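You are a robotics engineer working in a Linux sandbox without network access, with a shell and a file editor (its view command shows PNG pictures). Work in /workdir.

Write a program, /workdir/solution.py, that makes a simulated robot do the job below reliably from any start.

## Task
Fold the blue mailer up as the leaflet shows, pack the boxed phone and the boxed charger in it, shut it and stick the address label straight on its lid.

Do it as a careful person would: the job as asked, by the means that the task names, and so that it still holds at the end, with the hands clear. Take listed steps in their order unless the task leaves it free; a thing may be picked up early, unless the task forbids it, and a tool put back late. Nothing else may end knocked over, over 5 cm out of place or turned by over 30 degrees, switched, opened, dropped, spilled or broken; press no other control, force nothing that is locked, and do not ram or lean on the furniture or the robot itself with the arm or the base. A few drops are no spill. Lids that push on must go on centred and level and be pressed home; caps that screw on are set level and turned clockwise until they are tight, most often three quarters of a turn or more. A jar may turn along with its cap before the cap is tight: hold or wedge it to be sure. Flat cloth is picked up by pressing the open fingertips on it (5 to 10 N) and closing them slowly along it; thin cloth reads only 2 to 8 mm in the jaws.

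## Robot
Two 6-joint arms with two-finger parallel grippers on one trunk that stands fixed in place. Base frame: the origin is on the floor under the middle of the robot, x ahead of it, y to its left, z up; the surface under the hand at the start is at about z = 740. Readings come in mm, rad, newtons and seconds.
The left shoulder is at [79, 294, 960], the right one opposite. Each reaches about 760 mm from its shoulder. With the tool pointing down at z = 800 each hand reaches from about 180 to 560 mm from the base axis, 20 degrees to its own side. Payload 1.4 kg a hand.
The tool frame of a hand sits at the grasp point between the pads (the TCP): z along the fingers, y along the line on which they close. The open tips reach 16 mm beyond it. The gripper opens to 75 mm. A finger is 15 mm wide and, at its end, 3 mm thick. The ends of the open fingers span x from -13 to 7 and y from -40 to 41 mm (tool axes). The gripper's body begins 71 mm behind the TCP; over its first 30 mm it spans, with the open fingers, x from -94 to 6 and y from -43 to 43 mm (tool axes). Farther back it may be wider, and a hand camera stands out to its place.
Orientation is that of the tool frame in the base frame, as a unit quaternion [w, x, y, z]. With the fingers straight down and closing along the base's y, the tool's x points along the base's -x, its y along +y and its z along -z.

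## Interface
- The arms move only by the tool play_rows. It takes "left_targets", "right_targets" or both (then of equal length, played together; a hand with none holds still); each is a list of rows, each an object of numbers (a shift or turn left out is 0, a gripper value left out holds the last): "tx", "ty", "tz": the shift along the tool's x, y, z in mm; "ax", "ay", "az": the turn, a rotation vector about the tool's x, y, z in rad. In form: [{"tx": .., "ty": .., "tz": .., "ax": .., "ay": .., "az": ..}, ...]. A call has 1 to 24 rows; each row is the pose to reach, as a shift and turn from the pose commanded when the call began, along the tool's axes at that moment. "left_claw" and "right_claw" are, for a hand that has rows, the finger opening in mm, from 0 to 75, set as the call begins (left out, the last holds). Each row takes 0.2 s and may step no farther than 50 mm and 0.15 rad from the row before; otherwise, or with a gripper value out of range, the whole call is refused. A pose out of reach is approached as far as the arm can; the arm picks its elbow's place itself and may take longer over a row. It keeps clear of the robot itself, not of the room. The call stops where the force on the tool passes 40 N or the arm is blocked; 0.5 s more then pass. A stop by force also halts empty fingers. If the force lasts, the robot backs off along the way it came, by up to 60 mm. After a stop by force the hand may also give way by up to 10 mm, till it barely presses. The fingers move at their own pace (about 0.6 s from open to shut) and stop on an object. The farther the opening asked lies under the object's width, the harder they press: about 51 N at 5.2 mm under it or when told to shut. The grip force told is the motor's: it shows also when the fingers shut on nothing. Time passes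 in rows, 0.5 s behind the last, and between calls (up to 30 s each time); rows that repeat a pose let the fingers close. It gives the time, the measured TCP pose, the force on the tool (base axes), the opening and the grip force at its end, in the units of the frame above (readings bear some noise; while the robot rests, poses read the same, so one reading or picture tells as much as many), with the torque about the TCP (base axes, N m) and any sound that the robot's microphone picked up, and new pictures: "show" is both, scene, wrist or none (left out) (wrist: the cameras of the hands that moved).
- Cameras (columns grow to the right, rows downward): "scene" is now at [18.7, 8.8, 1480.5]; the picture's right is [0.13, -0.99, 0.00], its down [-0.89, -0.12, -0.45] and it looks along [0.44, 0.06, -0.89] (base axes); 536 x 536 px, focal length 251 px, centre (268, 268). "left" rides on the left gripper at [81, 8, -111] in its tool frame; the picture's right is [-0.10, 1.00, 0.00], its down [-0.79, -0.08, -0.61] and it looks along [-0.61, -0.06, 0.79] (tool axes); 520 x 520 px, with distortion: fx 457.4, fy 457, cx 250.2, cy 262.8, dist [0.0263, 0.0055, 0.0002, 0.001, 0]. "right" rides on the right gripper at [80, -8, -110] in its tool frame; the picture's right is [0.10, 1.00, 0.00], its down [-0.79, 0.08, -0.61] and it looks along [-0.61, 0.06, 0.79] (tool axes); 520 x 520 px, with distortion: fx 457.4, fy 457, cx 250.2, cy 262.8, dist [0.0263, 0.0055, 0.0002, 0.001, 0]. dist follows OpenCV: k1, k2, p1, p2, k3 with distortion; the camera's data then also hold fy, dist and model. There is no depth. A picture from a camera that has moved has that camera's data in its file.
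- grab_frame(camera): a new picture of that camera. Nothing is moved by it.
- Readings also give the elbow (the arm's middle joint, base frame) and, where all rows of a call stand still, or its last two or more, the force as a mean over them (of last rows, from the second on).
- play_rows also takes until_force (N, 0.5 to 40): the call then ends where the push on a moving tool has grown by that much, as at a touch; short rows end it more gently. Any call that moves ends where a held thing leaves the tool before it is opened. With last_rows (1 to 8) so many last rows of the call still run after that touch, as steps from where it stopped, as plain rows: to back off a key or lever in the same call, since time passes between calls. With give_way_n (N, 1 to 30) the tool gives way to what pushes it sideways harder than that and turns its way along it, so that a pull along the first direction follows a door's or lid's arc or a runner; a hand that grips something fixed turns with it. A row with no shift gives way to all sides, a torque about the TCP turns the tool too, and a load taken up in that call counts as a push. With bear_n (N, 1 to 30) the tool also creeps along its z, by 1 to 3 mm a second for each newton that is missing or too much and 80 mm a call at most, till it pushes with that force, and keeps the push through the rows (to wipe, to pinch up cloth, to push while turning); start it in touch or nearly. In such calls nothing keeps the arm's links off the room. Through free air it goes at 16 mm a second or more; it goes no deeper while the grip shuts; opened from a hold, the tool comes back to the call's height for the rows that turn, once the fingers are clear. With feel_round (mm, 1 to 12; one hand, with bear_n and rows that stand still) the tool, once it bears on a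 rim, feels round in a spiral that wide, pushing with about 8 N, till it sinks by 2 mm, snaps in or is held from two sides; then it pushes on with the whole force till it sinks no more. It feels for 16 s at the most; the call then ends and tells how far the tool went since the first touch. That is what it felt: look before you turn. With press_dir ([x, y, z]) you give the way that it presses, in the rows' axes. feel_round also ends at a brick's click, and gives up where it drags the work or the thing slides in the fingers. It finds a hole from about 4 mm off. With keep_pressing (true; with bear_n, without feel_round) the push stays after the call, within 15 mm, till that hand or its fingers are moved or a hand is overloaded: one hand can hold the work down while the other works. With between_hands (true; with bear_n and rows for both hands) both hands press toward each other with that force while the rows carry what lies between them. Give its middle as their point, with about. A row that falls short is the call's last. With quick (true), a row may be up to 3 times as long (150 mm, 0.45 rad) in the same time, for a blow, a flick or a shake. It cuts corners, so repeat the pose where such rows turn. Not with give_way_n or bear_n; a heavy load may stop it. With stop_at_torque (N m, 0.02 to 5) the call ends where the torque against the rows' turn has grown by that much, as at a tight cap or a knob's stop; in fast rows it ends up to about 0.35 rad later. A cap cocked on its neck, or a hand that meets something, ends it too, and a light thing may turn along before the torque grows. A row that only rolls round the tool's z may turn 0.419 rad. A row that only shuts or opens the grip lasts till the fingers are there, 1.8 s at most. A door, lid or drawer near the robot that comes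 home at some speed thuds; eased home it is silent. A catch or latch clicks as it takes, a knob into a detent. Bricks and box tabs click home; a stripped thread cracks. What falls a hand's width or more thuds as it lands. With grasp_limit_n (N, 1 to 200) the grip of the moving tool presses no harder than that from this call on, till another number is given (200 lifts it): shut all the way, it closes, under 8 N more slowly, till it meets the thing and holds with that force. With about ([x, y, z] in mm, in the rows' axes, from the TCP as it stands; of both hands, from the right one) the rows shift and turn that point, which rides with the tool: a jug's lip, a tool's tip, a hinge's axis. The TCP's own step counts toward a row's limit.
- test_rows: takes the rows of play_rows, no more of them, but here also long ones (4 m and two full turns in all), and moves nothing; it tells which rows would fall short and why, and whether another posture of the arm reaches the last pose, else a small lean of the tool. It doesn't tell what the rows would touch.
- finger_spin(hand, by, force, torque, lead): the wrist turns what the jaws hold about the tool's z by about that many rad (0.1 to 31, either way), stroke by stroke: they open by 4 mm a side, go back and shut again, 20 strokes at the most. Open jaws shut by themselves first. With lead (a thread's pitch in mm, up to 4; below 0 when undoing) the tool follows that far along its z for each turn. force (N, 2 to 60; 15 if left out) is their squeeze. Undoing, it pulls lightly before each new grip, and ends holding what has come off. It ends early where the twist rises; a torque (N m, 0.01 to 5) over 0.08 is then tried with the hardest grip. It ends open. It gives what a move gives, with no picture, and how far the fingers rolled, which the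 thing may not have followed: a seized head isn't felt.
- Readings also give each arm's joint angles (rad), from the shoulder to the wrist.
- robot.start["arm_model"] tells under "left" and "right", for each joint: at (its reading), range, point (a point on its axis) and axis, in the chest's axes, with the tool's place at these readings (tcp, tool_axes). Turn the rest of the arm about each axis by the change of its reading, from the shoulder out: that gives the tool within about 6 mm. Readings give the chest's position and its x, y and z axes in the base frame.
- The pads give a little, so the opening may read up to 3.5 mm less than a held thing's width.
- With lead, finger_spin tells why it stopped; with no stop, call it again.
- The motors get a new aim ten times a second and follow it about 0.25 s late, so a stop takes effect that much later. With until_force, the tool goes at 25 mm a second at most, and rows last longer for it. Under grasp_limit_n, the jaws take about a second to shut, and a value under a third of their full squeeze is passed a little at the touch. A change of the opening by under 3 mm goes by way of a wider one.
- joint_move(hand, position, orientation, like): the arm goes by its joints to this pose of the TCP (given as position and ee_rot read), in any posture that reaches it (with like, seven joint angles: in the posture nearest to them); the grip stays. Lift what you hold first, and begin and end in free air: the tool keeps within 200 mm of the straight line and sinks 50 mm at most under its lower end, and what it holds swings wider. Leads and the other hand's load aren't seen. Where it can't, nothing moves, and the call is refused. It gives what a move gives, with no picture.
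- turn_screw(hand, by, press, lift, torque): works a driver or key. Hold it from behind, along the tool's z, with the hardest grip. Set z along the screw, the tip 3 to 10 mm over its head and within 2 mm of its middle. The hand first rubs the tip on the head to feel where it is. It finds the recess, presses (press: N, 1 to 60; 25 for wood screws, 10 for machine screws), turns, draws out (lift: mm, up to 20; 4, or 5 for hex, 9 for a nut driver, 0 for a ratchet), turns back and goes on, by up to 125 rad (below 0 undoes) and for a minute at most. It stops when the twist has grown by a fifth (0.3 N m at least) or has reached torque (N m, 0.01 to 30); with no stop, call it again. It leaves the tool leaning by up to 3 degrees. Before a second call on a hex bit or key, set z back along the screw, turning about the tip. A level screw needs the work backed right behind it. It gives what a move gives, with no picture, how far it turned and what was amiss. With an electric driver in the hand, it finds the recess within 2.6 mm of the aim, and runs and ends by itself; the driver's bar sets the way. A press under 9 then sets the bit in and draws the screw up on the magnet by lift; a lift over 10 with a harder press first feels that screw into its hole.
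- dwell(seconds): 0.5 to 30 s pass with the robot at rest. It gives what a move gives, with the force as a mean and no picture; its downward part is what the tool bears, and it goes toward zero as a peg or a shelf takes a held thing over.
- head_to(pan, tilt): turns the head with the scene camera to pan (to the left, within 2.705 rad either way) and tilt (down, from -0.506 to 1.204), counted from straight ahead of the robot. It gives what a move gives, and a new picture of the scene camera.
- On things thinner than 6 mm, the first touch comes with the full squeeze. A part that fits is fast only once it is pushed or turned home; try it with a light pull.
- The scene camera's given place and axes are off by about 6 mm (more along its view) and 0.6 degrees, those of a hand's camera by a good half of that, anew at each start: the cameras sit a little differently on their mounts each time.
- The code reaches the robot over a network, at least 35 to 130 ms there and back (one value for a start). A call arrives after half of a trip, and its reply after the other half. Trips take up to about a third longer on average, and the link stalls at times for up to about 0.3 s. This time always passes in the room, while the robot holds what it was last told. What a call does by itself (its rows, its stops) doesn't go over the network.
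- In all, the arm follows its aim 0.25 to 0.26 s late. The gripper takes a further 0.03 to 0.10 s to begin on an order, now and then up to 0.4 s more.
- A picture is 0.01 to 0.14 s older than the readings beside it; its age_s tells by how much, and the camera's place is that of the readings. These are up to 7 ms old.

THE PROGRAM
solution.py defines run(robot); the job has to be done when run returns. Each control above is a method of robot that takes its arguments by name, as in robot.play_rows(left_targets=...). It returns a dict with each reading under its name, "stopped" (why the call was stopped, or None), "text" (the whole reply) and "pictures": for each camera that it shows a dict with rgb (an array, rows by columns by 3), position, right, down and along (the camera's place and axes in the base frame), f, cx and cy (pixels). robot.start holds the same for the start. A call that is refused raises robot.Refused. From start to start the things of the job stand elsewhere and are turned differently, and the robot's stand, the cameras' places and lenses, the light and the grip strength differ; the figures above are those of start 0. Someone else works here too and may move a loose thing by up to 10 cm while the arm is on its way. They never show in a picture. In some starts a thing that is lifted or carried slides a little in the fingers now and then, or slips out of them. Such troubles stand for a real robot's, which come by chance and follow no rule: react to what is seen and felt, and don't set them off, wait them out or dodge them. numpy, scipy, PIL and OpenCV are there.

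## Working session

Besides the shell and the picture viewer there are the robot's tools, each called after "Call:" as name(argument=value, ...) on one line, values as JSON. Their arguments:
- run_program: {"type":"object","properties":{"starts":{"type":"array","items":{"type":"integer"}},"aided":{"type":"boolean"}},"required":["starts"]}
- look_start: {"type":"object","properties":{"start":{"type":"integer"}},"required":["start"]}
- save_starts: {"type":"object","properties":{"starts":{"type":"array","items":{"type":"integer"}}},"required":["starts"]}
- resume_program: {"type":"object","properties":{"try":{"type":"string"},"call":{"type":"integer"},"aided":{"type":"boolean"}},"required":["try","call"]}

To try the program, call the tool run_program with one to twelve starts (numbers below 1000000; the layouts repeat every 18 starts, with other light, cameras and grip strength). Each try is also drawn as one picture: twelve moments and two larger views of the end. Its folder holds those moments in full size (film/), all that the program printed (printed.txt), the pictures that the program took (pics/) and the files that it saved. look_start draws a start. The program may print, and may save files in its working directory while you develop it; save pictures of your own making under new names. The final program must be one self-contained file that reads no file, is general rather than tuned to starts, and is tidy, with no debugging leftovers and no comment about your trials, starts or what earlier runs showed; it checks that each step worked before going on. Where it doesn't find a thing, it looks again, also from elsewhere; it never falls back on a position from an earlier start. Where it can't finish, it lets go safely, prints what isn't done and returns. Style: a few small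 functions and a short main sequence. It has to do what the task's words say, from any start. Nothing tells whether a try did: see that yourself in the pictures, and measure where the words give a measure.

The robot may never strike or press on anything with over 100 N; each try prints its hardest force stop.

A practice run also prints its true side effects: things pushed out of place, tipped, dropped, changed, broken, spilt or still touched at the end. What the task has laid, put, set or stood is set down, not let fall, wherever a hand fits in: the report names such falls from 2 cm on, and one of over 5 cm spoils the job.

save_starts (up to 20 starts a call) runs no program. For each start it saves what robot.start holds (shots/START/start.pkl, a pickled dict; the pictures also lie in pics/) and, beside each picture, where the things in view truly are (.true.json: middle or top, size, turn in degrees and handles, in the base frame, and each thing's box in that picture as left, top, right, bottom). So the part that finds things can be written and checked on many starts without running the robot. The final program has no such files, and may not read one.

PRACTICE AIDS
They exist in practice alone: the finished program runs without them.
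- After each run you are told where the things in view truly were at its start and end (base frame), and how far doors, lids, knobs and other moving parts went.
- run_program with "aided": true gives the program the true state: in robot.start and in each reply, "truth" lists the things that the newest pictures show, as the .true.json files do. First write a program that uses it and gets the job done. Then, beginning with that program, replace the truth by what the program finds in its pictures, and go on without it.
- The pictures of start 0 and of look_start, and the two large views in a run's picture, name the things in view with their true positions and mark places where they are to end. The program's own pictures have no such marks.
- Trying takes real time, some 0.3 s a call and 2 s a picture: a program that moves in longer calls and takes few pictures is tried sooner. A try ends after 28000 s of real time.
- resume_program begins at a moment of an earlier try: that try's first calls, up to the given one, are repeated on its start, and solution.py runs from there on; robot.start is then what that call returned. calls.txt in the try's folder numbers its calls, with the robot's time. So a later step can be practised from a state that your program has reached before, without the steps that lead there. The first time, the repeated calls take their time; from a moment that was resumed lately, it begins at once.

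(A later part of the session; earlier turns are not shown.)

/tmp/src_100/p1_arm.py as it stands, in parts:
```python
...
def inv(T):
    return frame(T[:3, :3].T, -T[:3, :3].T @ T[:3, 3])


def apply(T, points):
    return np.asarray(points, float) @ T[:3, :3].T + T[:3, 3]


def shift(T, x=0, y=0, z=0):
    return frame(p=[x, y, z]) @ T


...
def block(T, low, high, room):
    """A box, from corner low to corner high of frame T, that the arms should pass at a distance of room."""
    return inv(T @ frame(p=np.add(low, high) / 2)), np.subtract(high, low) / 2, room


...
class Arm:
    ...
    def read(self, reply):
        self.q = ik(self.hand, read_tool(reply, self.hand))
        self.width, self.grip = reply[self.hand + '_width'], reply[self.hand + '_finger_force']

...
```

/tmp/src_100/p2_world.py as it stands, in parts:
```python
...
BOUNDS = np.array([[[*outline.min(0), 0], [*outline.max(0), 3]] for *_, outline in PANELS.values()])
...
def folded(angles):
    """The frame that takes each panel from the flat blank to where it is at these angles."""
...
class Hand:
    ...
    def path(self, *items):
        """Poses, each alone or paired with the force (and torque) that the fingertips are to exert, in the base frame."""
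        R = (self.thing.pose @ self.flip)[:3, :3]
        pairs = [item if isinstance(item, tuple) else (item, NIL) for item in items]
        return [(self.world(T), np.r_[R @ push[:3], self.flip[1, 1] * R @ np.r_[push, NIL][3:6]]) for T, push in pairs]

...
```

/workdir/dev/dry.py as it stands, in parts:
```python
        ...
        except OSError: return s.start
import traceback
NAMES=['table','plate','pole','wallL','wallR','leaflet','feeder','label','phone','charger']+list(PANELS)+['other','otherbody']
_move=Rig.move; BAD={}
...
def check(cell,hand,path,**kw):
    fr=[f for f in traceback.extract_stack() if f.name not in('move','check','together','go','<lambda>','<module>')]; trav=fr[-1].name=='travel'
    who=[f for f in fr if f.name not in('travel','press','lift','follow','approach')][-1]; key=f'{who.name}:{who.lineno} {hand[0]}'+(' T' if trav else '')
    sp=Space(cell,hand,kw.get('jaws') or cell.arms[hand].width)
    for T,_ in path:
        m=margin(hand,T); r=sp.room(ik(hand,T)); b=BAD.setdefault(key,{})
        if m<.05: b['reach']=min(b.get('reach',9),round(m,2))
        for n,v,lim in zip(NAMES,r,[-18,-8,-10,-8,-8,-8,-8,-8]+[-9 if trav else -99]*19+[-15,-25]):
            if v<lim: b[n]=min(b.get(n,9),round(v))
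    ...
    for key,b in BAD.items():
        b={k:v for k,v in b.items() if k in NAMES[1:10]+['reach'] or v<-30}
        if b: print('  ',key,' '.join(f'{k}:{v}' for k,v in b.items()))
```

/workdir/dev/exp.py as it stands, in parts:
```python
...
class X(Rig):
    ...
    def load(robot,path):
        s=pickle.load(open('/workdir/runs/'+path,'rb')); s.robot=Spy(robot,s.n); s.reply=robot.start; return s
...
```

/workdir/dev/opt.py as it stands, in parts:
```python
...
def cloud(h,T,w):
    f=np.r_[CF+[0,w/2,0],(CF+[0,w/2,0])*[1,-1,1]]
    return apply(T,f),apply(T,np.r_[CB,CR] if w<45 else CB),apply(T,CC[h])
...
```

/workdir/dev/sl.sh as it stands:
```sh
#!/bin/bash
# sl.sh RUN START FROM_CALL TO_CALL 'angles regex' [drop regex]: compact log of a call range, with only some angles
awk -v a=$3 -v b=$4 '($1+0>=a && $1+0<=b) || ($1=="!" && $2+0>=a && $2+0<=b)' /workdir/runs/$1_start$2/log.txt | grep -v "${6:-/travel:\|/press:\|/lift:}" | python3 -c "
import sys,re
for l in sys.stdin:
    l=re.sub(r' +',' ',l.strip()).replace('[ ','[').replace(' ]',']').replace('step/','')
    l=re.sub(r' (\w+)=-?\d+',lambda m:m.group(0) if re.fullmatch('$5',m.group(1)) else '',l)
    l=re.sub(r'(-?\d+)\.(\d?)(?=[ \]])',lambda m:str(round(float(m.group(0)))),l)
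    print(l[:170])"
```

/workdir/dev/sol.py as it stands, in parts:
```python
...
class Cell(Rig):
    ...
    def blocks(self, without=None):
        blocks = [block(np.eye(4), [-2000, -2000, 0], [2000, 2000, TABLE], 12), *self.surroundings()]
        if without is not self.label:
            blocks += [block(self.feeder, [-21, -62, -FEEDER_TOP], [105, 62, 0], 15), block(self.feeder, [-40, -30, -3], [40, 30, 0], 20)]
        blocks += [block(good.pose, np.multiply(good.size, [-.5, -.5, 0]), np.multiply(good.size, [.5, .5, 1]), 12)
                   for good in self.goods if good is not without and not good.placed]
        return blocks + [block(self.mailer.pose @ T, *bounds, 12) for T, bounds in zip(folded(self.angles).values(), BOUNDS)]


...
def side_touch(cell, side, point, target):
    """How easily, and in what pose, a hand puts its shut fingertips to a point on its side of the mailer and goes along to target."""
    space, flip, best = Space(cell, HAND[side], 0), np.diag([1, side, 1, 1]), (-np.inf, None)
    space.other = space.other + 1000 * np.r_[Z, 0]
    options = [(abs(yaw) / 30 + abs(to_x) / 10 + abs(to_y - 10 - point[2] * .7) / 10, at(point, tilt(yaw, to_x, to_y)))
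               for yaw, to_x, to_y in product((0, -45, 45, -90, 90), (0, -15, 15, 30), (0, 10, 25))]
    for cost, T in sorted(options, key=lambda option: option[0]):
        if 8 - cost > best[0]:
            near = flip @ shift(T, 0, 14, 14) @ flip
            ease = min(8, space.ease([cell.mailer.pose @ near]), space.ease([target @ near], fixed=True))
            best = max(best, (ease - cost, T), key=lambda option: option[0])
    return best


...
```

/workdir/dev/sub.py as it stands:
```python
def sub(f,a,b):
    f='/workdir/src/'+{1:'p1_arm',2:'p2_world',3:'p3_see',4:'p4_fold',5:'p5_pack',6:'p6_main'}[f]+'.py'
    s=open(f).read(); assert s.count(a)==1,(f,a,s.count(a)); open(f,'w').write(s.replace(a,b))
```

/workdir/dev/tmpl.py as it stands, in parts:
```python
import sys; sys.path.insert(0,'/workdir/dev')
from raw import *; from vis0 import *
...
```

```bash
cd /workdir/dev; cat > /tmp/e.py <<'E'
import sys; sys.path.insert(0,'/workdir/dev')
from sub import sub
d=open('/workdir/dev/dry.py').read()
d=d.replace("import traceback\n","import traceback,fine\nCL={w:fine.cloud(w) for w in (0,40,75)}\n")
d=d.replace("        if m<.05:","""        if hand=='left' and 'label' not in who.name and np.linalg.norm((T-cell.feeder)[:3,3])<300:
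            w=min(CL,key=lambda w:abs(w-sp.width)); dd=np.linalg.norm(np.maximum(np.abs(apply(inv(cell.feeder)@T,CL[w]))-[40,30,0],0),axis=1).min()
            if dd<24: b['LABEL']=min(b.get('LABEL',99),round(dd))
        if m<.05:""")
d=d.replace("if k in NAMES[1:10]+['reach'] or v<-30","if k in NAMES[1:10]+['reach','LABEL','lid','tuck',('wing',1),('wing',-1)] or v<-30").replace("['other','otherbody']","['shoulder','other','otherbody']").replace("+[-15,-25]","+[-5,-15,-25]")
open('/workdir/dev/dry.py','w').write(d)
sub(4,"""            near = flip @ shift(T, 0, 14, 14) @ flip
            ease = min(8, space.ease([cell.mailer.pose @ near]), space.ease([target @ near], fixed=True))
""","""            near = np.array([flip @ shift(T, 0, y, z) @ flip for y, z in ((14, 14), (18, 34))])
            ease = min(8, space.ease(cell.mailer.pose @ near), space.ease(target @ near, fixed=True))
""")
sub(2,"block(self.feeder, [-40, -30, -3], [40, 30, 0], 20)","block(self.feeder, [-40, -30, -3], [40, 30, 10], 26)")
sub(2,"""        return blocks + [block(self.mailer.pose @ T, *bounds, 12) for T, bounds in zip(folded(self.angles).values(), BOUNDS)]""",
"""        return blocks + [block(self.mailer.pose @ T, *bounds, max(12, apply(T, bounds)[:, 2].max() / 7))
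                         for T, bounds in zip(folded(self.angles).values(), BOUNDS)]""")
E
python3 /tmp/e.py; python3 -c "import build; build.load()"; (python3 dry.py 15 2 9 > /tmp/d1.txt 2>&1 &  python3 dry.py 3 5 0 > /tmp/d2.txt 2>&1; wait); cat /tmp/d1.txt /tmp/d2.txt | grep -v take_label
```

```text
start 15 [294.4  96.8] 37 -> [307.4  40. ] corner [899.4  76.8] front 189 leaflet 589
prepared 63 670 3s
calls 575 rows 4597 23s
   stand_by:932 l T tuck:-40 lid:-14
   stand_by:932 r T tuck:-20
   slide_mailer:1095 l T LABEL:16 feeder:-20
   raise_back:1168 r T plate:-9
   raise_back:1169 r plate:-9
   raise_back:1170 r plate:-9
   hold:1042 r T back:-35
   fold_back:1236 l T wallL:-9 tuck:-12
   fold_back:1237 l leaflet:-9
   fold_ear:1262 l T label:-11 LABEL:15 reach:0.05 wallL:-12 ('wing', 1):-18
   right_wall:1278 l T ('wing', 1):-10 lid:-10 tuck:-21
   hold:1042 l T tuck:-23 lid:-15 ('wing', 1):-10 ('front ear', 1):-33 back:-32
   fold_ear:1264 r wallR:-9
   right_wall:1278 r T tuck:-20
   fold_side:1384 r T tuck:-20
   pack:1594 r T lid:-35 reach:0.04
   pack:1598 r plate:-8
   pack:1599 r plate:-8
   set_down:1576 r T phone:-13 tuck:-35 lid:-35
   shut_lid:1467 r T back:-43
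start 2 [436. 136.] 16 -> [377.  40.] corner [1011.  111.] front 241 leaflet 706
prepared 63 719 3s
calls 534 rows 4094 20s
   stand_by:932 l T tuck:-40 lid:-14
   stand_by:932 r T tuck:-20
   slide_good:1547 r T wallR:-9
   slide_good:1548 r wallR:-9
   fold_back:1236 l T tuck:-10
   hold:1042 r T back:-35 reach:0.04
   fold_ear:1262 l T ('wing', 1):-13
   right_wall:1278 l T lid:-10 tuck:-21 ('wing', 1):-10
   hold:1042 l T tuck:-23 lid:-15 ('wing', 1):-10 ('front ear', 1):-32 back:-32
   fold_ear:1262 r T wallR:-8
   right_wall:1278 r T tuck:-20
   fold_side:1384 r T tuck:-20
   pack:1594 r T lid:-35 reach:0.04
   set_down:1576 r T phone:-13 tuck:-35 lid:-35
   shut_lid:1467 r T back:-43
start 9 [325.9  35.5] -30 -> [356.9 -24.2] corner [938.4  33. ] front 201 leaflet 636
prepared 64 722 4s
calls 565 rows 4511 23s
   stand_by:932 l T tuck:-41 lid:-14
   stand_by:932 r T tuck:-20
   slide_good:1550 r wallR:-9
   slide_mailer:1095 l T ('wing', 1):-13
   slide_mailer:1097 l label:-13
   slide_mailer:1098 l label:-12
   slide_mailer:1102 l LABEL:22
   fold_back:1236 l T tuck:-10
   hold:1042 r T back:-35
   right_wall:1278 l T lid:-10 tuck:-21 ('wing', 1):-10
   hold:1042 l T tuck:-23 lid:-15 ('wing', 1):-10 ('front ear', 1):-32 back:-32
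   fold_ear:1266 r wallR:-8
   right_wall:1278 r T tuck:-20
   start_side:1302 l label:-10
   start_side:1303 l LABEL:22 label:-11
   raise_side:1333 l T label:-9
   raise_side:1334 l LABEL:14 label:-23
   raise_side:1335 l LABEL:20 label:-15
   fold_side:1384 r T tuck:-20
   pack:1594 r T lid:-35
   set_down:1576 r T phone:-13 tuck:-35 lid:-35
   shut_lid:1467 r T back:-43
start 3 [380.3  48. ] -6 -> [368.8  -8.5] corner [985.3  68. ] front 210 leaflet 665
prepared 54 599 3s
calls 540 rows 4179 21s
   stand_by:932 l T tuck:-41 lid:-14
   stand_by:932 r T tuck:-20
   slide_mailer:1095 l T LABEL:12 feeder:-21 label:-16 ('wing', 1):-14
   slide_mailer:1097 l LABEL:23 feeder:-9
   fold_back:1236 l T tuck:-10
   hold:1042 r T back:-35
   fold_ear:1262 l T feeder:-11
   right_wall:1278 l T lid:-10 tuck:-21 ('wing', 1):-10
   hold:1042 l T tuck:-23 lid:-15 ('wing', 1):-10 ('front ear', 1):-32 back:-32
   fold_ear:1264 r wallR:-8
   right_wall:1278 r T tuck:-20
   fold_side:1384 r T tuck:-20
   pack:1594 r T lid:-35
   set_down:1576 r T phone:-13 tuck:-35 lid:-35
   shut_lid:1467 r T back:-43
start 5 [406.5 110.7] -30 -> [357.  65.] corner [996.5 180.7] front 221 leaflet 686
prepared 55 669 3s
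calls 549 rows 4414 23s
   stand_by:932 l T tuck:-40 lid:-14
   stand_by:932 r T tuck:-20
   slide_good:1550 r wallR:-8
   slide_mailer:1095 l T ('wing', 1):-12
   slide_mailer:1095 r T ('wing', -1):-12
   fold_back:1236 l T tuck:-10
   hold:1042 r T back:-35
   fold_ear:1262 l T ('wing', 1):-12
   right_wall:1278 l T tuck:-21 lid:-10 ('wing', 1):-10
   hold:1042 l T tuck:-23 lid:-15 ('wing', 1):-10 ('front ear', 1):-33 back:-32
   fold_ear:1264 r wallR:-8
   right_wall:1278 r T tuck:-20
   raise_side:1333 r T phone:-11
   fold_side:1384 r T tuck:-20
   pack:1594 r T lid:-35 other:-31
   set_down:1576 r T phone:-13 tuck:-35 lid:-35
   fold_wing:1422 r T wallR:-9
   shut_lid:1467 r T back:-43
start 0 [376.3  24. ] 5 -> [377.  25.] corner [976.3  49. ] front 196 leaflet 666
prepared 29 364 2s
calls 515 rows 3968 20s
   stand_by:932 l T tuck:-40 lid:-14
   stand_by:932 r T tuck:-20
   fold_back:1236 l T tuck:-10
   hold:1042 r T back:-35
   fold_ear:1262 l T ('wing', 1):-13 feeder:-10
   right_wall:1278 l T lid:-10 tuck:-21 ('wing', 1):-10
   hold:1042 l T tuck:-23 lid:-15 ('wing', 1):-10 ('front ear', 1):-32 back:-32
   fold_ear:1262 r T wallR:-9
   right_wall:1278 r T tuck:-20
   raise_side:1334 l LABEL:21 label:-14
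   fold_side:1384 r T tuck:-20
   pack:1594 r T ('wing', -1):-14 lid:-35
   pack:1597 r T ('wing', -1):-14
   set_down:1576 r T phone:-13 tuck:-35 lid:-35
   shut_lid:1467 r T back:-43
```

```bash
cd /workdir; bash dev/sl.sh 100 141 270 300 'F|B|Lid' 'stand_by' | cut -c1-330; grep '   ! ' runs/100_start141/log.txt | cut -c1-420 | head -6; echo;  bash dev/sl.sh 100 123 243 275 'F|B|Lid' 'stand_by'
```

```text
270 TRACK ['s', 'l'] err [4 1 -1] (0.2s)
272 travel/travel:497 r [28 -240 18] e[-2 0 -2] w0 g39 r5 | M[317 37 19] F=24
274 TRACK ['s', 'r'] err [4 0 0] (0.2s)
276 slide_mailer/together:1085 l [34 238 5] e[4 -2 -1] w0 g41 r4 | M[317 37 19] F=24
276 slide_mailer/together:1085 r [32 -240 4] e[2 0 -2] w0 g39 r1 | M[317 37 19] F=24
277 slide_mailer/together:1085 l [33 231 1] e[3 5 1] w0 g42 r8 | M[315 44 19] F=24
277 slide_mailer/together:1085 r [28 -219 0] e[-2 7 0] w0 g38 r8 | M[315 44 19] F=24
278 slide_mailer/together:1085 l [76 215 1] e[-25 10 1] w0 g41 r10 | M[305 37 5] F=24
278 slide_mailer/together:1085 r [-42 -221 0] e[3 2 0] w0 g38 r5 | M[305 37 5] F=24
279 line_up/slide_mailer:1099 l [83 212 1] e[-18 8 1] w0 g41 r13 | M[306 37 4] F=24
279 line_up/slide_mailer:1099 r [-49 -220 0] e[-4 3 0] w0 g39 r1 | M[306 37 4] F=24
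280 line_up/slide_mailer:1099 l [102 205 1] e[0 1 1] w0 g42 r11 | M[316 38 1] F=24
280 line_up/slide_mailer:1099 r [-48 -220 0] e[-3 3 0] w0 g38 r1 | M[316 38 1] F=24
281 slide_mailer/together:1085 l [32 244 26] e[2 0 1] w0 g42 r3 | M[316 38 1] F=24
281 slide_mailer/together:1085 r [30 -242 26] e[0 2 1] w0 g39 r2 | M[316 38 1] F=24
290 TRACK ['s', 'l', 'r'] err [4 0 0] (0.2s)
292 travel/travel:497 r [-49 -7 32] e[14 -7 -5] w75 g0 r5 | M[316 38 1] F=24
294 TRACK ['s', 'r'] err [4 0 0] (0.2s)
! 296 ["right hand out of reach, approached as far as the arm can: row 1 (row 1: the arm would meet the robot's body; short by 3 mm and 0 rad)"]
296 raise_back:1168 r [-57 0 32] e[0 0 0] w75 g0 r8 | M[315 38 1] F=23
299 let_go/back_off:1777 r [-72 -9 99] e[0 6 10] w75 g0 r2 | M[315 38 1] F=23
   ! 101 ['stopped in row 3 (left hand): the force on the tool passed its limit at 40 N (the readings are from after the stop); the commanded pose is now the measured one']
   ! 296 ["right hand out of reach, approached as far as the arm can: row 1 (row 1: the arm would meet the robot's body; short by 3.0 mm and 0.0 rad)"]
   ! 310 ["right hand out of reach, approached as far as the arm can: row 1 (row 1: the arm would meet the robot's body; short by 3.0 mm and 0.0 rad)"]
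   ! 324 ["right hand out of reach, approached as far as the arm can: row 1 (row 1: the arm would meet the robot's body; short by 7.0 mm and 0.017 rad)"]
   ! 337 ["right hand out of reach, approached as far as the arm can: row 1 (row 1: the arm would meet the robot's body; short by 5.0 mm and 0.017 rad)"]

245 TRACK ['s', 'l', 'r'] err [5 0 0] Lid:4/0 (0.2s)
247 travel/travel:497 r [-52 -8 30] e[11 -8 -7] w75 g0 r5 | M[320 37 0] F=23
249 TRACK ['s', 'r'] err [7 -1 0] lt:3/-0 (0.1s)
251 raise_back:1168 r [-61 2 35] e[2 2 -2] w75 g0 r7 | M[320 38 0] F=23
252 raise_back:1169 r [-52 -2 11] e[10 -2 -1] w75 g0 r11 | M[321 37 -1] t13 F=13
254 travel/travel:497 l [231 106 10] e[-2 1 -2] w0 g43 r3 | M[321 37 -1] t13 F=13
256 raise_back:1171 l [237 104 13] e[3 -1 2] w0 g45 r4 | M[321 37 -1] t13 F=13
257 raise_back:1172 l [231 56 16] e[1 2 -3] w0 g44 r4 | M[322 37 -2] t13 F=13
258 raise_back:1173 r [-55 -3 2] e[7 -3 -5] w74 g0 r21 | M[323 36 -2] B=14 Lid=9 F=5
259 raise_back:1174 l [56 46 168] e[-8 2 -3] w0 g44 r7 | M[325 34 -3] B=89 Lid=8 F=5
260 raise_back:1175 l [205 46 87] e[-2 0 -2] w0 g44 r6 | M[325 34 -3] B=38 F=5
261 raise_back/lift:565 r [-51 -4 27] e[2 0 0] w74 g0 r4 | M[323 33 -3] B=38 F=13
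262 travel/travel:496 r [3 -157 32] e[1 -1 0] w74 g0 r4 | M[323 33 -3] B=38 F=13
263 travel/travel:497 r [0 -207 33] e[0 -2 0] w66 g0 r4 | M[323 33 -3] B=38 F=13
265 TRACK ['s', 'r'] err [6 0 0] B:38/38 Tk:-3/1 F:13/13 (1.0s)
267 raise_back/press:556 r [0 -206 8] e[0 -1 -1] w66 g0 r3 | M[323 33 -3] B=38 F=13
268 raise_back/press:557 r [-3 -208 2] e[-3 -3 -1] w66 g0 r19 | M[323 33 -3] B=38 F=13
273 TRACK ['s', 'l'] err [7 -2 0] B:38/37 F:12/13 rt:3/-0 (0.6s)
274 release/lift:565 r [-2 -205 33] e[1 2 1] w66 g0 r3 | M[323 33 -3] B=37 F=13
```

```bash
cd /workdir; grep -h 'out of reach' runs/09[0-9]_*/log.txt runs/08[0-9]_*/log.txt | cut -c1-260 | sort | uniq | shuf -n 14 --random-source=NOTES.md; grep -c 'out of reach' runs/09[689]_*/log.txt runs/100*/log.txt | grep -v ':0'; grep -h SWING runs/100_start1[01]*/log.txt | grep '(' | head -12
```

```text
   ! 369 ["right hand out of reach, approached as far as the arm can: row 6 (row 6: the arm would meet the robot's body; short by 22.0 mm and 0.07 rad)"]
   ! 15 ["left hand out of reach, approached as far as the arm can: row 2 (row 2: the arm would meet the robot's body; short by 18.0 mm and 0.017 rad)"]
   ! 18 ["left hand out of reach, approached as far as the arm can: row 2 (row 2: the arm would meet the robot's body; short by 11.0 mm and 0.0 rad)"]
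   ! 341 ["right hand out of reach, approached as far as the arm can: row 6 (row 6: the arm would meet the robot's body; short by 18.0 mm and 0.052 rad)"]
   ! 109 ['left hand out of reach, approached as far as the arm can: row 2 (row 2: the arm would meet the other arm; short by 16.0 mm and 0.0 rad)']
   ! 228 ["right hand out of reach, approached as far as the arm can: row 1 (row 1: the arm would meet the robot's body; short by 4.0 mm and 0.017 rad)"]
   ! 398 ["left hand out of reach, approached as far as the arm can: row 4 (row 4: the arm would meet the robot's body; short by 17.0 mm and 0.052 rad)"]
   ! 154 ["left hand out of reach, approached as far as the arm can: row 6 (row 6: the arm would meet the robot's body; short by 8.0 mm and 0.017 rad)"]
   ! 683 ["left hand out of reach, approached as far as the arm can: row 5 (row 5: the arm would meet the robot's body; short by 5.0 mm and 0.0 rad)"]
   ! 312 ["right hand out of reach, approached as far as the arm can: row 1 (row 1: the arm would meet the robot's body; short by 15.0 mm and 0.052 rad)"]
   ! 106 ['left hand out of reach, approached as far as the arm can: row 17 (row 17: the arm would meet the other arm; short by 9.0 mm and 0.0 rad)']
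   ! 355 ["right hand out of reach, approached as far as the arm can: row 6 (row 6: the arm would meet the robot's body; short by 22.0 mm and 0.07 rad)"]
   ! 316 ["right hand out of reach, approached as far as the arm can: row 6 (row 6: the arm would meet the robot's body; short by 6.0 mm and 0.017 rad)"]
   ! 125 ["left hand out of reach, approached as far as the arm can: row 6 (row 6: the arm would meet the robot's body; short by 3.0 mm and 0.0 rad)"]
runs/096_start69/log.txt:2
runs/098_start87/log.txt:3
runs/099_start105/log.txt:2
runs/100_start113/log.txt:1
runs/100_start141/log.txt:4
   SWING 343 left [ 2.4  0.5 -1.6] [ 0.9  1.1 16.8] ('right', 'base')
   SWING 422 right [-0.5 -0.3 18.7] [-3.1 -2.4  0.2] ('left', 'base')
   SWING 629 right [-0.6 -0.5 20.5] [-1.5 -1.9 -2.5] ('left', 'wall')
   SWING 445 left [ 0.1  0.5 -2.5] [ 0.6  0.7 16.5] ('right', 'base')
   SWING 517 right [ 2.1  0.  16.6] [ 0.7 -1.6 -1.8] ('left', 'base')
   SWING 424 left [ 0.   1.1 -2.5] [ 0.4  0.2 16.3] ('right', 'base')
   SWING 521 right [ 0.4  0.3 13.8] [ 0.  -1.  -0.9] ('left', 'base')
   SWING 445 left [ 0.6 -2.  -2.3] [ 2.  -0.1 17.1] ('right', 'base')
   SWING 480 left [-2.1  1.7 -2.6] [ 0.7  0.9 16.4] ('right', 'base')
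   SWING 546 right [-1.7  0.3 18. ] [-3.1 -2.6 -0.9] ('left', 'base')
   SWING 263 left [ 1.8 -0.7 -3.1] [-5.7  0.8 30.7] ('right', 'far wall')
   SWING 479 left [ 2.4 -1.5  0.5] [-0.7 -0.9 16.4] ('right', 'base')
```

```bash
cd /workdir; cat dev/acts.py | head -30; python3 dev/sides.py 100 | cut -c1-250 | head -50
```

```text
import sys,re,glob
# acts.py RUN [starts]: per step, the actions that ran and the mailer's true pose before each slide
for d in sorted(glob.glob(f'/workdir/runs/{sys.argv[1]}_start*')):
    if len(sys.argv)>2 and d.split('start')[-1] not in sys.argv[2:]: continue
    out=[];prev=None;M=''
    for l in open(d+'/log.txt'):
        m=re.match(r'=== (\d+)',l)
        if m: out.append('|'+m[1]); prev=None
        if 'TRACK' in l and 'err' in l and prev: prev='-'
        if 'TROUBLE' in l: out.append('T!')
        m=re.match(r'\s*(\d+) (\S+)\s+([lr]) \[',l)
        if m:
            f=m[2].split(':')[0].split('/'); a=None
            if 'together' in f: a='slide'
            elif 'slide_good' in f: a='good'
            elif f[0]=='step' and f[1]!='line_up' or f[0]=='fold_side': a='.'
            if a and a!=prev: out.append(a+(M if a=='slide' else '')); prev=a
            x=re.search(r'M\[(\S+) (\S+) (\S+)\]',l); M=f'({x[1]},{x[2]},{float(x[3]):.0f})' if x else ''
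    print(d.split('start')[-1],re.sub(r'\|\d+ \. ','',' '.join(out)+' '))
108 l@301 S: 0/15/29 0/15/34 0/14/41 0/0/16 R: 0/0/16 55/3/21 54/3/21 91/9/27 B: 92/15/35 92/28/37 92/38/37 92/48/37 92/63/35 87/79/35 F: 89/90/46 89/91/68 89/90/74 Z: 90/87/77 90/69/107 CLICK
108 r@373 S: 0/-2/3 0/15/28 0/15/33 0/14/38 4/14/43 0/0/17 R: 0/0/17 53/3/22 52/3/21 90/7/26 B: 92/14/36 92/30/38 92/39/38 92/45/38 91/62/37 85/76/39 F: 90/86/43 89/88/76 89/88/77 Z: 89/86/80 90/70/107 CLICK
110 l@397 S: 0/-2/3 0/14/29 0/14/36 4/14/44 0/0/19 R: 0/0/19 0/0/21 53/3/25 53/3/23 90/7/30 B: 92/14/40 92/26/43 92/35/43 92/49/43 91/68/41 84/73/45 F: 88/83/66 89/88/78 89/88/77 Z: 89/86/79 90/69/109 CLICK
110 r@475 S: 0/-2/3 0/0/3 0/14/36 0/14/40 0/14/44 0/0/19 R: 0/0/19 0/0/17 50/3/24 52/3/23 90/6/26 B: 92/13/37 92/23/41 92/32/41 92/42/41 92/55/40 84/77/41 F: 88/90/51 89/89/71 89/88/76 Z: 89/88/76 90/71/104 CLICK
111 l@379 S: 0/-2/3 0/13/33 0/13/37 0/13/42 0/0/17 R: 0/0/17 54/3/22 90/8/27 B: 92/15/37 92/26/40 92/36/40 92/46/40 91/56/38 91/72/37 84/78/40 F: 89/91/51 89/92/68 89/92/71 Z: 90/90/73 90/74/97 CLICK
111 r@475 S: 0/-2/3 0/14/29 0/14/35 0/14/39 0/0/15 R: 0/0/15 53/3/21 90/7/24 B: 92/15/35 92/28/37 92/40/37 92/54/36 91/76/34 85/80/37 F: 89/92/45 89/93/59 89/92/71 Z: 89/92/71 89/80/89 CLICK
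113 l@437 S: 0/15/25 0/15/29 0/13/36 0/12/41 0/0/16 R: 0/0/16 0/0/18 54/3/21 53/3/22 90/8/27 B: 92/14/34 92/30/37 92/46/37 92/65/35 85/79/38 F: 90/89/56 90/89/72 89/90/73 Z: 90/89/75 90/70/106 CLICK
113 r@510 S: 0/15/27 0/15/34 0/15/37 0/2/14 R: 0/2/14 0/0/14 52/6/19 52/5/19 90/8/20 B: 92/15/28 92/28/31 92/43/31 92/60/30 89/82/30 F: 90/90/49 90/90/73 Z: 90/90/73 90/75/95 CLICK
117 l@430 S: 0/0/4 0/-2/3 0/14/31 0/14/35 0/14/40 0/0/16 R: 0/0/16 54/3/21 55/3/20 90/9/26 B: 92/15/34 92/31/35 92/43/35 92/57/34 92/71/32 88/79/33 84/79/38 F: 90/92/58 89/93/69 90/90/73 Z: 90/89/74 90/70/106 CLICK
117 r@553 S: 0/14/25 0/14/30 0/14/34 0/13/39 0/0/15 R: 0/0/15 0/0/14 53/3/24 53/2/23 90/8/29 B: 92/14/38 92/25/42 92/37/42 92/50/42 92/60/40 90/73/39 85/78/40 F: 90/89/62 90/90/73 90/89/75 Z: 90/87/76 90/69/106 CLICK
119 l@378 S: 0/14/30 0/14/35 0/14/38 0/13/43 0/0/18 R: 0/0/18 0/0/20 53/3/22 54/3/22 90/8/28 B: 92/15/37 92/29/39 92/42/39 92/58/38 86/77/38 F: 89/89/53 89/90/71 89/89/75 Z: 89/88/76 90/69/109 CLICK
119 r@456 S: 0/16/28 0/16/32 0/16/36 0/16/39 0/3/15 R: 0/3/15 0/3/16 51/6/19 90/8/19 B: 92/17/30 92/32/34 92/45/34 92/57/32 92/70/31 87/79/34 F: 89/88/52 89/88/76 89/87/78 Z: 89/87/78 90/70/108 CLICK
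120 l@361 S: 0/14/28 0/14/32 0/13/38 0/0/14 R: 0/0/14 0/0/15 54/3/22 55/2/21 90/10/31 B: 92/15/38 92/31/40 92/40/40 92/54/40 92/72/37 85/78/43 F: 89/91/58 89/91/70 89/90/73 Z: 89/89/75 90/69/107 CLICK
120 r@427 S: 0/15/24 0/16/30 0/16/36 0/16/39 0/2/15 R: 0/2/15 0/2/16 52/5/19 90/9/21 B: 92/16/29 92/28/33 92/43/32 92/60/31 92/80/29 86/83/36 F: 88/91/45 89/91/62 89/90/74 Z: 89/90/74 90/72/101 CLICK
122 l@386 S: 0/16/27 0/17/31 0/17/35 0/3/13 R: 0/3/13 51/7/17 51/6/17 90/7/16 B: 92/16/25 92/28/30 92/42/30 92/64/28 91/82/26 87/84/33 F: 89/89/50 89/89/76 89/88/76 Z: 89/85/81 90/70/109 CLICK
122 r@458 S: 0/15/25 0/15/30 0/14/36 0/14/40 0/0/15 R: 0/0/15 0/0/14 53/3/22 90/7/25 B: 92/14/34 92/26/37 92/38/37 92/50/36 91/75/33 85/75/49 F: 88/89/59 89/88/72 89/88/77 Z: 90/86/79 90/70/108 CLICK
123 l@485 S: 0/14/27 0/14/32 0/13/39 0/0/15 R: 0/0/15 0/0/14 52/3/23 52/3/24 90/8/29 B: 92/16/39 92/28/40 92/36/40 92/51/39 84/81/36 F: 91/94/46 90/94/66 90/94/68 Z: 90/93/69 90/78/90 CLICK
123 r@581 S: 0/14/27 0/14/32 0/14/39 0/0/16 R: 0/0/16 52/3/22 53/3/21 90/6/22 B: 91/12/31 92/18/36 92/28/37 92/41/37 92/56/35 91/78/33 F: 90/90/42 90/91/71 90/77/91 Z: 89/75/95 90/70/109 CLICK
125 l@378 S: 0/14/27 0/14/32 0/13/36 0/12/43 0/0/17 R: 0/0/17 53/3/24 54/3/22 90/7/27 B: 92/14/37 92/28/40 92/36/40 92/44/40 92/60/39 88/74/39 F: 90/89/50 90/92/71 90/73/99 Z: 89/74/98 90/69/109 CLICK
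125 r@443 S: 0/15/26 0/15/35 0/15/39 0/2/15 R: 0/2/15 0/0/15 52/5/20 53/5/19 90/9/22 B: 92/18/33 92/33/34 92/52/33 91/75/32 89/80/34 F: 89/88/56 90/91/70 90/85/79 Z: 90/87/77 90/71/104 CLICK
137 l@430 S: 0/14/26 0/14/32 0/14/34 0/13/40 0/0/16 R: 0/0/16 0/0/17 53/3/22 90/6/24 B: 92/12/32 92/25/38 92/38/38 92/53/37 92/72/35 86/79/40 F: 89/88/56 89/89/72 89/89/76 Z: 89/88/77 91/70/103 CLICK
137 r@497 S: 0/15/26 0/15/29 0/14/33 0/12/40 0/0/16 R: 0/0/16 0/0/13 51/3/23 52/3/23 90/6/24 B: 92/13/35 92/23/40 92/35/40 92/49/39 92/60/38 91/77/36 90/88/37 F: 88/82/58 89/89/74 89/89/76 Z: 89/88/76 90/73/98 CLICK
```

View /workdir/runs/100_start122/film.png

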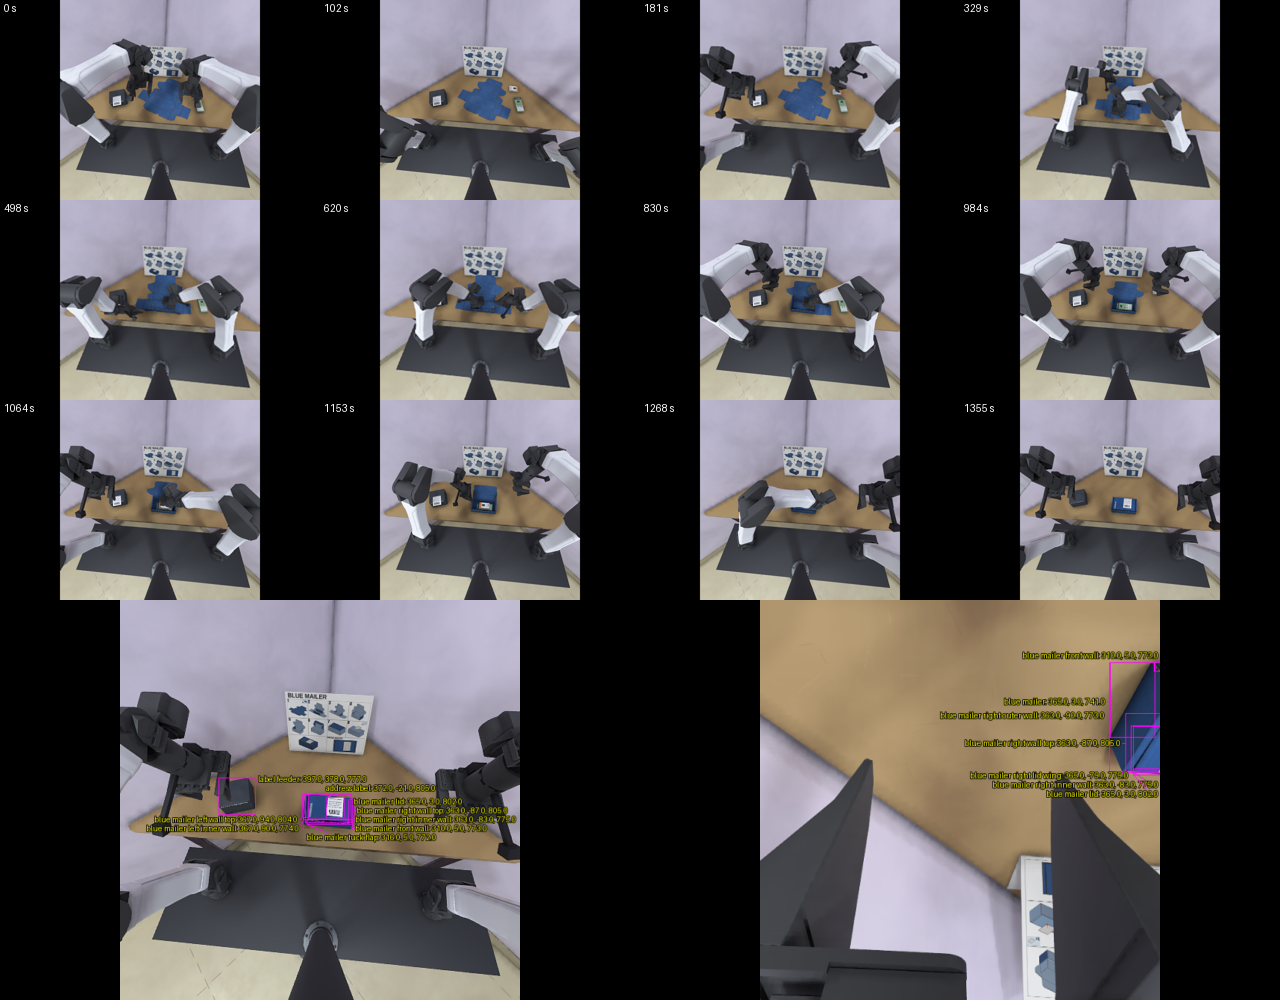

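```bash
cd /workdir; for d in runs/100_start*; do grep '^=== stop END' $d/log.txt | sed -E "s/.*(M\[[^]]*\]).*'address label', (.*)\}, \{.*/\1 \2/" ; done; bash dev/sl.sh 100 122 690 750 'Lid|B' 'XXX' | cut -c1-130
```

```text
M[373 28 2.5] 'centre': [372.0, 11.0, 804.0], 'size': [60.0, 80.0, 0.0], 'yaw': -88.0, 'tilt': 3, 'foot_top_z': [803.0, 806.0]
M[362 33 -4.0] 'centre': [365.0, 15.0, 804.0], 'size': [60.0, 80.0, 0.0], 'yaw': -94.0, 'tilt': 3, 'foot_top_z': [802.0, 806.0]
M[377 23 2.2] 'centre': [382.0, 1.0, 805.0], 'size': [60.0, 80.0, 0.0], 'yaw': -87.0, 'tilt': 3, 'foot_top_z': [803.0, 806.0]
M[375 16 -2.2] 'centre': [376.0, -6.0, 805.0], 'size': [60.0, 80.0, 0.0], 'yaw': -93.0, 'tilt': 3, 'foot_top_z': [803.0, 806.0]
M[367 39 -20.9] 'centre': [362.0, 20.0, 805.0], 'size': [60.0, 80.0, 0.0], 'yaw': -111.0, 'tilt': 3, 'foot_top_z': [803.0, 806.0]
M[376 20 -19.8] 'centre': [369.0, 3.0, 805.0], 'size': [60.0, 80.0, 0.0], 'yaw': -110.0, 'tilt': 3, 'foot_top_z': [803.0, 806.0]
M[365 3 -1.3] 'centre': [372.0, -21.0, 805.0], 'size': [60.0, 80.0, 0.0], 'yaw': -91.0, 'tilt': 3, 'foot_top_z': [803.0, 806.0]
M[362 61 4.0] 'centre': [362.0, 43.0, 804.0], 'size': [60.0, 80.0, 0.0], 'yaw': -86.0, 'tilt': 3, 'foot_top_z': [803.0, 806.0]
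M[385 26 -2.2] 'centre': [388.0, 5.0, 804.0], 'size': [60.0, 80.0, 0.0], 'yaw': -93.0, 'tilt': 3, 'foot_top_z': [802.0, 806.0]
M[369 40 -20.7] 'centre': [363.0, 21.0, 805.0], 'size': [60.0, 80.0, 0.0], 'yaw': -110.0, 'tilt': 3, 'foot_top_z': [803.0, 806.0]
690 stick_label/take_label:1657 l [-44 355 88] e[7 4 10] w0 g13 r7 | M[370 5 -2] B=91 Lid=91
691 stick_label/take_label:1658 l [-20 360 181] e[3 -2 6] w0 g14 r5 | M[370 5 -2] B=91 Lid=91
693 travel/travel:497 l [0 -21 146] e[-3 0 -4] w0 g13 r7 | M[370 5 -2] B=91 Lid=91
695 TRACK ['s', 'l'] err [0 0 -1] rt:88/84 ri:91/95 lw:84/89 (0.1s)
697 stick_label/lay_label:1671 l [1 -22 122] e[-2 -1 -1] w0 g14 r3 | M[370 5 -2] B=91 Lid=91
698 stick_label/lay_label:1672 l [-13 -21 101] e[-1 0 -4] w0 g14 r5 | M[370 5 -2] B=91 Lid=91
699 stick_label/lay_label:1673 l [-18 -21 80] e[1 0 2] w0 g13 r3 | M[369 5 -2] B=91 Lid=91
700 stick_label/lay_label:1674 l [-8 -20 84] e[9 1 7] w0 g13 r7 | M[369 5 -2] B=91 Lid=91
701 stick_label/lay_label:1675 l [-15 -22 83] e[6 -1 6] w9 g0 r2 | M[364 3 -2] B=91 Lid=91
702 stick_label/lay_label:1677 l [-25 -21 69] e[-1 0 5] w19 g6 r14 | M[365 3 -1] B=91 Lid=92
703 stick_label/lay_label:1677 l [-27 -21 67] e[2 0 2] w30 g0 r10 | M[365 4 -1] B=91 Lid=91
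704 stick_label/lay_label:1677 l [-34 -21 68] e[2 0 2] w42 g1 r10 | M[365 4 -1] B=91 Lid=91
705 lay_label/lift:565 l [-33 -19 92] e[1 2 0] w42 g0 r2 | M[365 4 -1] B=91 Lid=91
706 stick_label/press_label:1699 l [0 -21 79] e[0 0 0] w12 g0 r5 | M[365 4 -1] B=91 Lid=91
707 stick_label/press_label:1700 l [-3 -20 65] e[-3 0 2] w12 g2 r12 | M[365 4 -1] B=91 Lid=91
708 stick_label/press_label:1701 l [-2 -19 79] e[1 2 -2] w12 g0 r3 | M[365 4 -1] B=91 Lid=91
709 stick_label/press_label:1699 l [0 2 77] e[0 2 -2] w12 g0 r7 | M[365 4 -1] B=91 Lid=91
710 stick_label/press_label:1700 l [-3 1 65] e[-3 2 2] w12 g2 r13 | M[365 4 -1] B=91 Lid=91
711 stick_label/press_label:1701 l [-1 3 80] e[2 2 -1] w12 g0 r8 | M[365 4 -1] B=91 Lid=91
712 stick_label/press_label:1699 l [-1 -40 80] e[-1 1 0] w12 g0 r8 | M[365 4 -1] B=91 Lid=91
713 stick_label/press_label:1700 l [-4 -41 65] e[-4 0 2] w12 g2 r14 | M[365 4 -1] B=91 Lid=91
714 stick_label/press_label:1701 l [-5 -38 76] e[-1 2 -5] w12 g0 r4 | M[365 4 -1] B=91 Lid=91
715 stick_label/press_label:1699 l [0 -20 78] e[0 1 -2] w39 g0 r7 | M[365 4 -1] B=91 Lid=91
716 stick_label/press_label:1700 l [-3 -21 66] e[-3 0 2] w39 g2 r13 | M[365 4 -1] B=91 Lid=91
717 stick_label/press_label:1701 l [-2 -20 81] e[1 0 -1] w39 g0 r2 | M[365 4 -1] B=91 Lid=91
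718 stick_label/press_label:1699 l [-1 1 78] e[-1 2 -1] w39 g0 r10 | M[365 4 -1] B=91 Lid=91
719 stick_label/press_label:1700 l [-4 0 66] e[-4 1 2] w39 g2 r13 | M[365 4 -1] B=91 Lid=91
720 stick_label/press_label:1701 l [-3 2 83] e[1 2 1] w39 g0 r4 | M[365 4 -1] B=91 Lid=91
721 stick_label/press_label:1699 l [0 -41 80] e[0 0 0] w39 g0 r8 | M[365 4 -1] B=91 Lid=91
722 stick_label/press_label:1700 l [-4 -40 66] e[-4 1 2] w39 g1 r13 | M[365 3 -1] B=91 Lid=91
723 stick_label/press_label:1701 l [-3 -42 84] e[1 -2 2] w39 g0 r5 | M[365 3 -1] B=91 Lid=91
724 stick_label/press_label:1699 l [1 -22 77] e[1 0 -2] w66 g0 r9 | M[365 3 -1] B=91 Lid=91
725 stick_label/press_label:1700 l [-4 -20 66] e[-4 0 3] w66 g1 r13 | M[365 3 -1] B=91 Lid=91
726 stick_label/press_label:1701 l [-4 -19 80] e[-1 2 -2] w66 g0 r2 | M[365 3 -1] B=91 Lid=91
727 stick_label/press_label:1699 l [0 4 77] e[0 5 -3] w66 g0 r2 | M[365 3 -1] B=91 Lid=91
728 stick_label/press_label:1700 l [-2 2 66] e[-2 3 3] w66 g2 r12 | M[365 3 -1] B=91 Lid=91
729 stick_label/press_label:1701 l [0 4 82] e[2 2 0] w66 g0 r7 | M[365 3 -1] B=91 Lid=91
730 stick_label/press_label:1699 l [-2 -42 80] e[-2 -1 0] w66 g0 r5 | M[365 3 -1] B=91 Lid=91
731 stick_label/press_label:1700 l [-6 -41 66] e[-6 0 3] w66 g1 r14 | M[365 3 -1] B=91 Lid=91
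732 stick_label/press_label:1701 l [-3 -40 82] e[2 0 -1] w66 g0 r10 | M[365 3 -1] B=91 Lid=91
733 stand_by/travel:496 l [-4 -41 82] e[2 0 0] w66 g0 r6 | M[365 3 -1] B=91 Lid=91
734 stand_by/travel:497 l [11 196 236] e[0 2 2] w75 g0 r5 | M[365 3 -1] B=91 Lid=91
736 stand_by/travel:497 r [25 -193 231] e[3 0 -2] w75 g0 r2 | M[365 3 -1] B=91 Lid=91
739 TRACK ['s', 'l', 'r'] err [-1 0 0] rt:88/84 ri:91/96 Lid:90/91 lw:85/89 (0.7s)
740 park/travel:497 l [-125 295 285] e[-1 1 0] w75 g0 r5 | M[365 3 -2] B=91 Lid=91
741 park/travel:497 r [-108 -305 287] e[-1 1 1] w75 g0 r4 | M[365 3 -1] B=91 Lid=91
```

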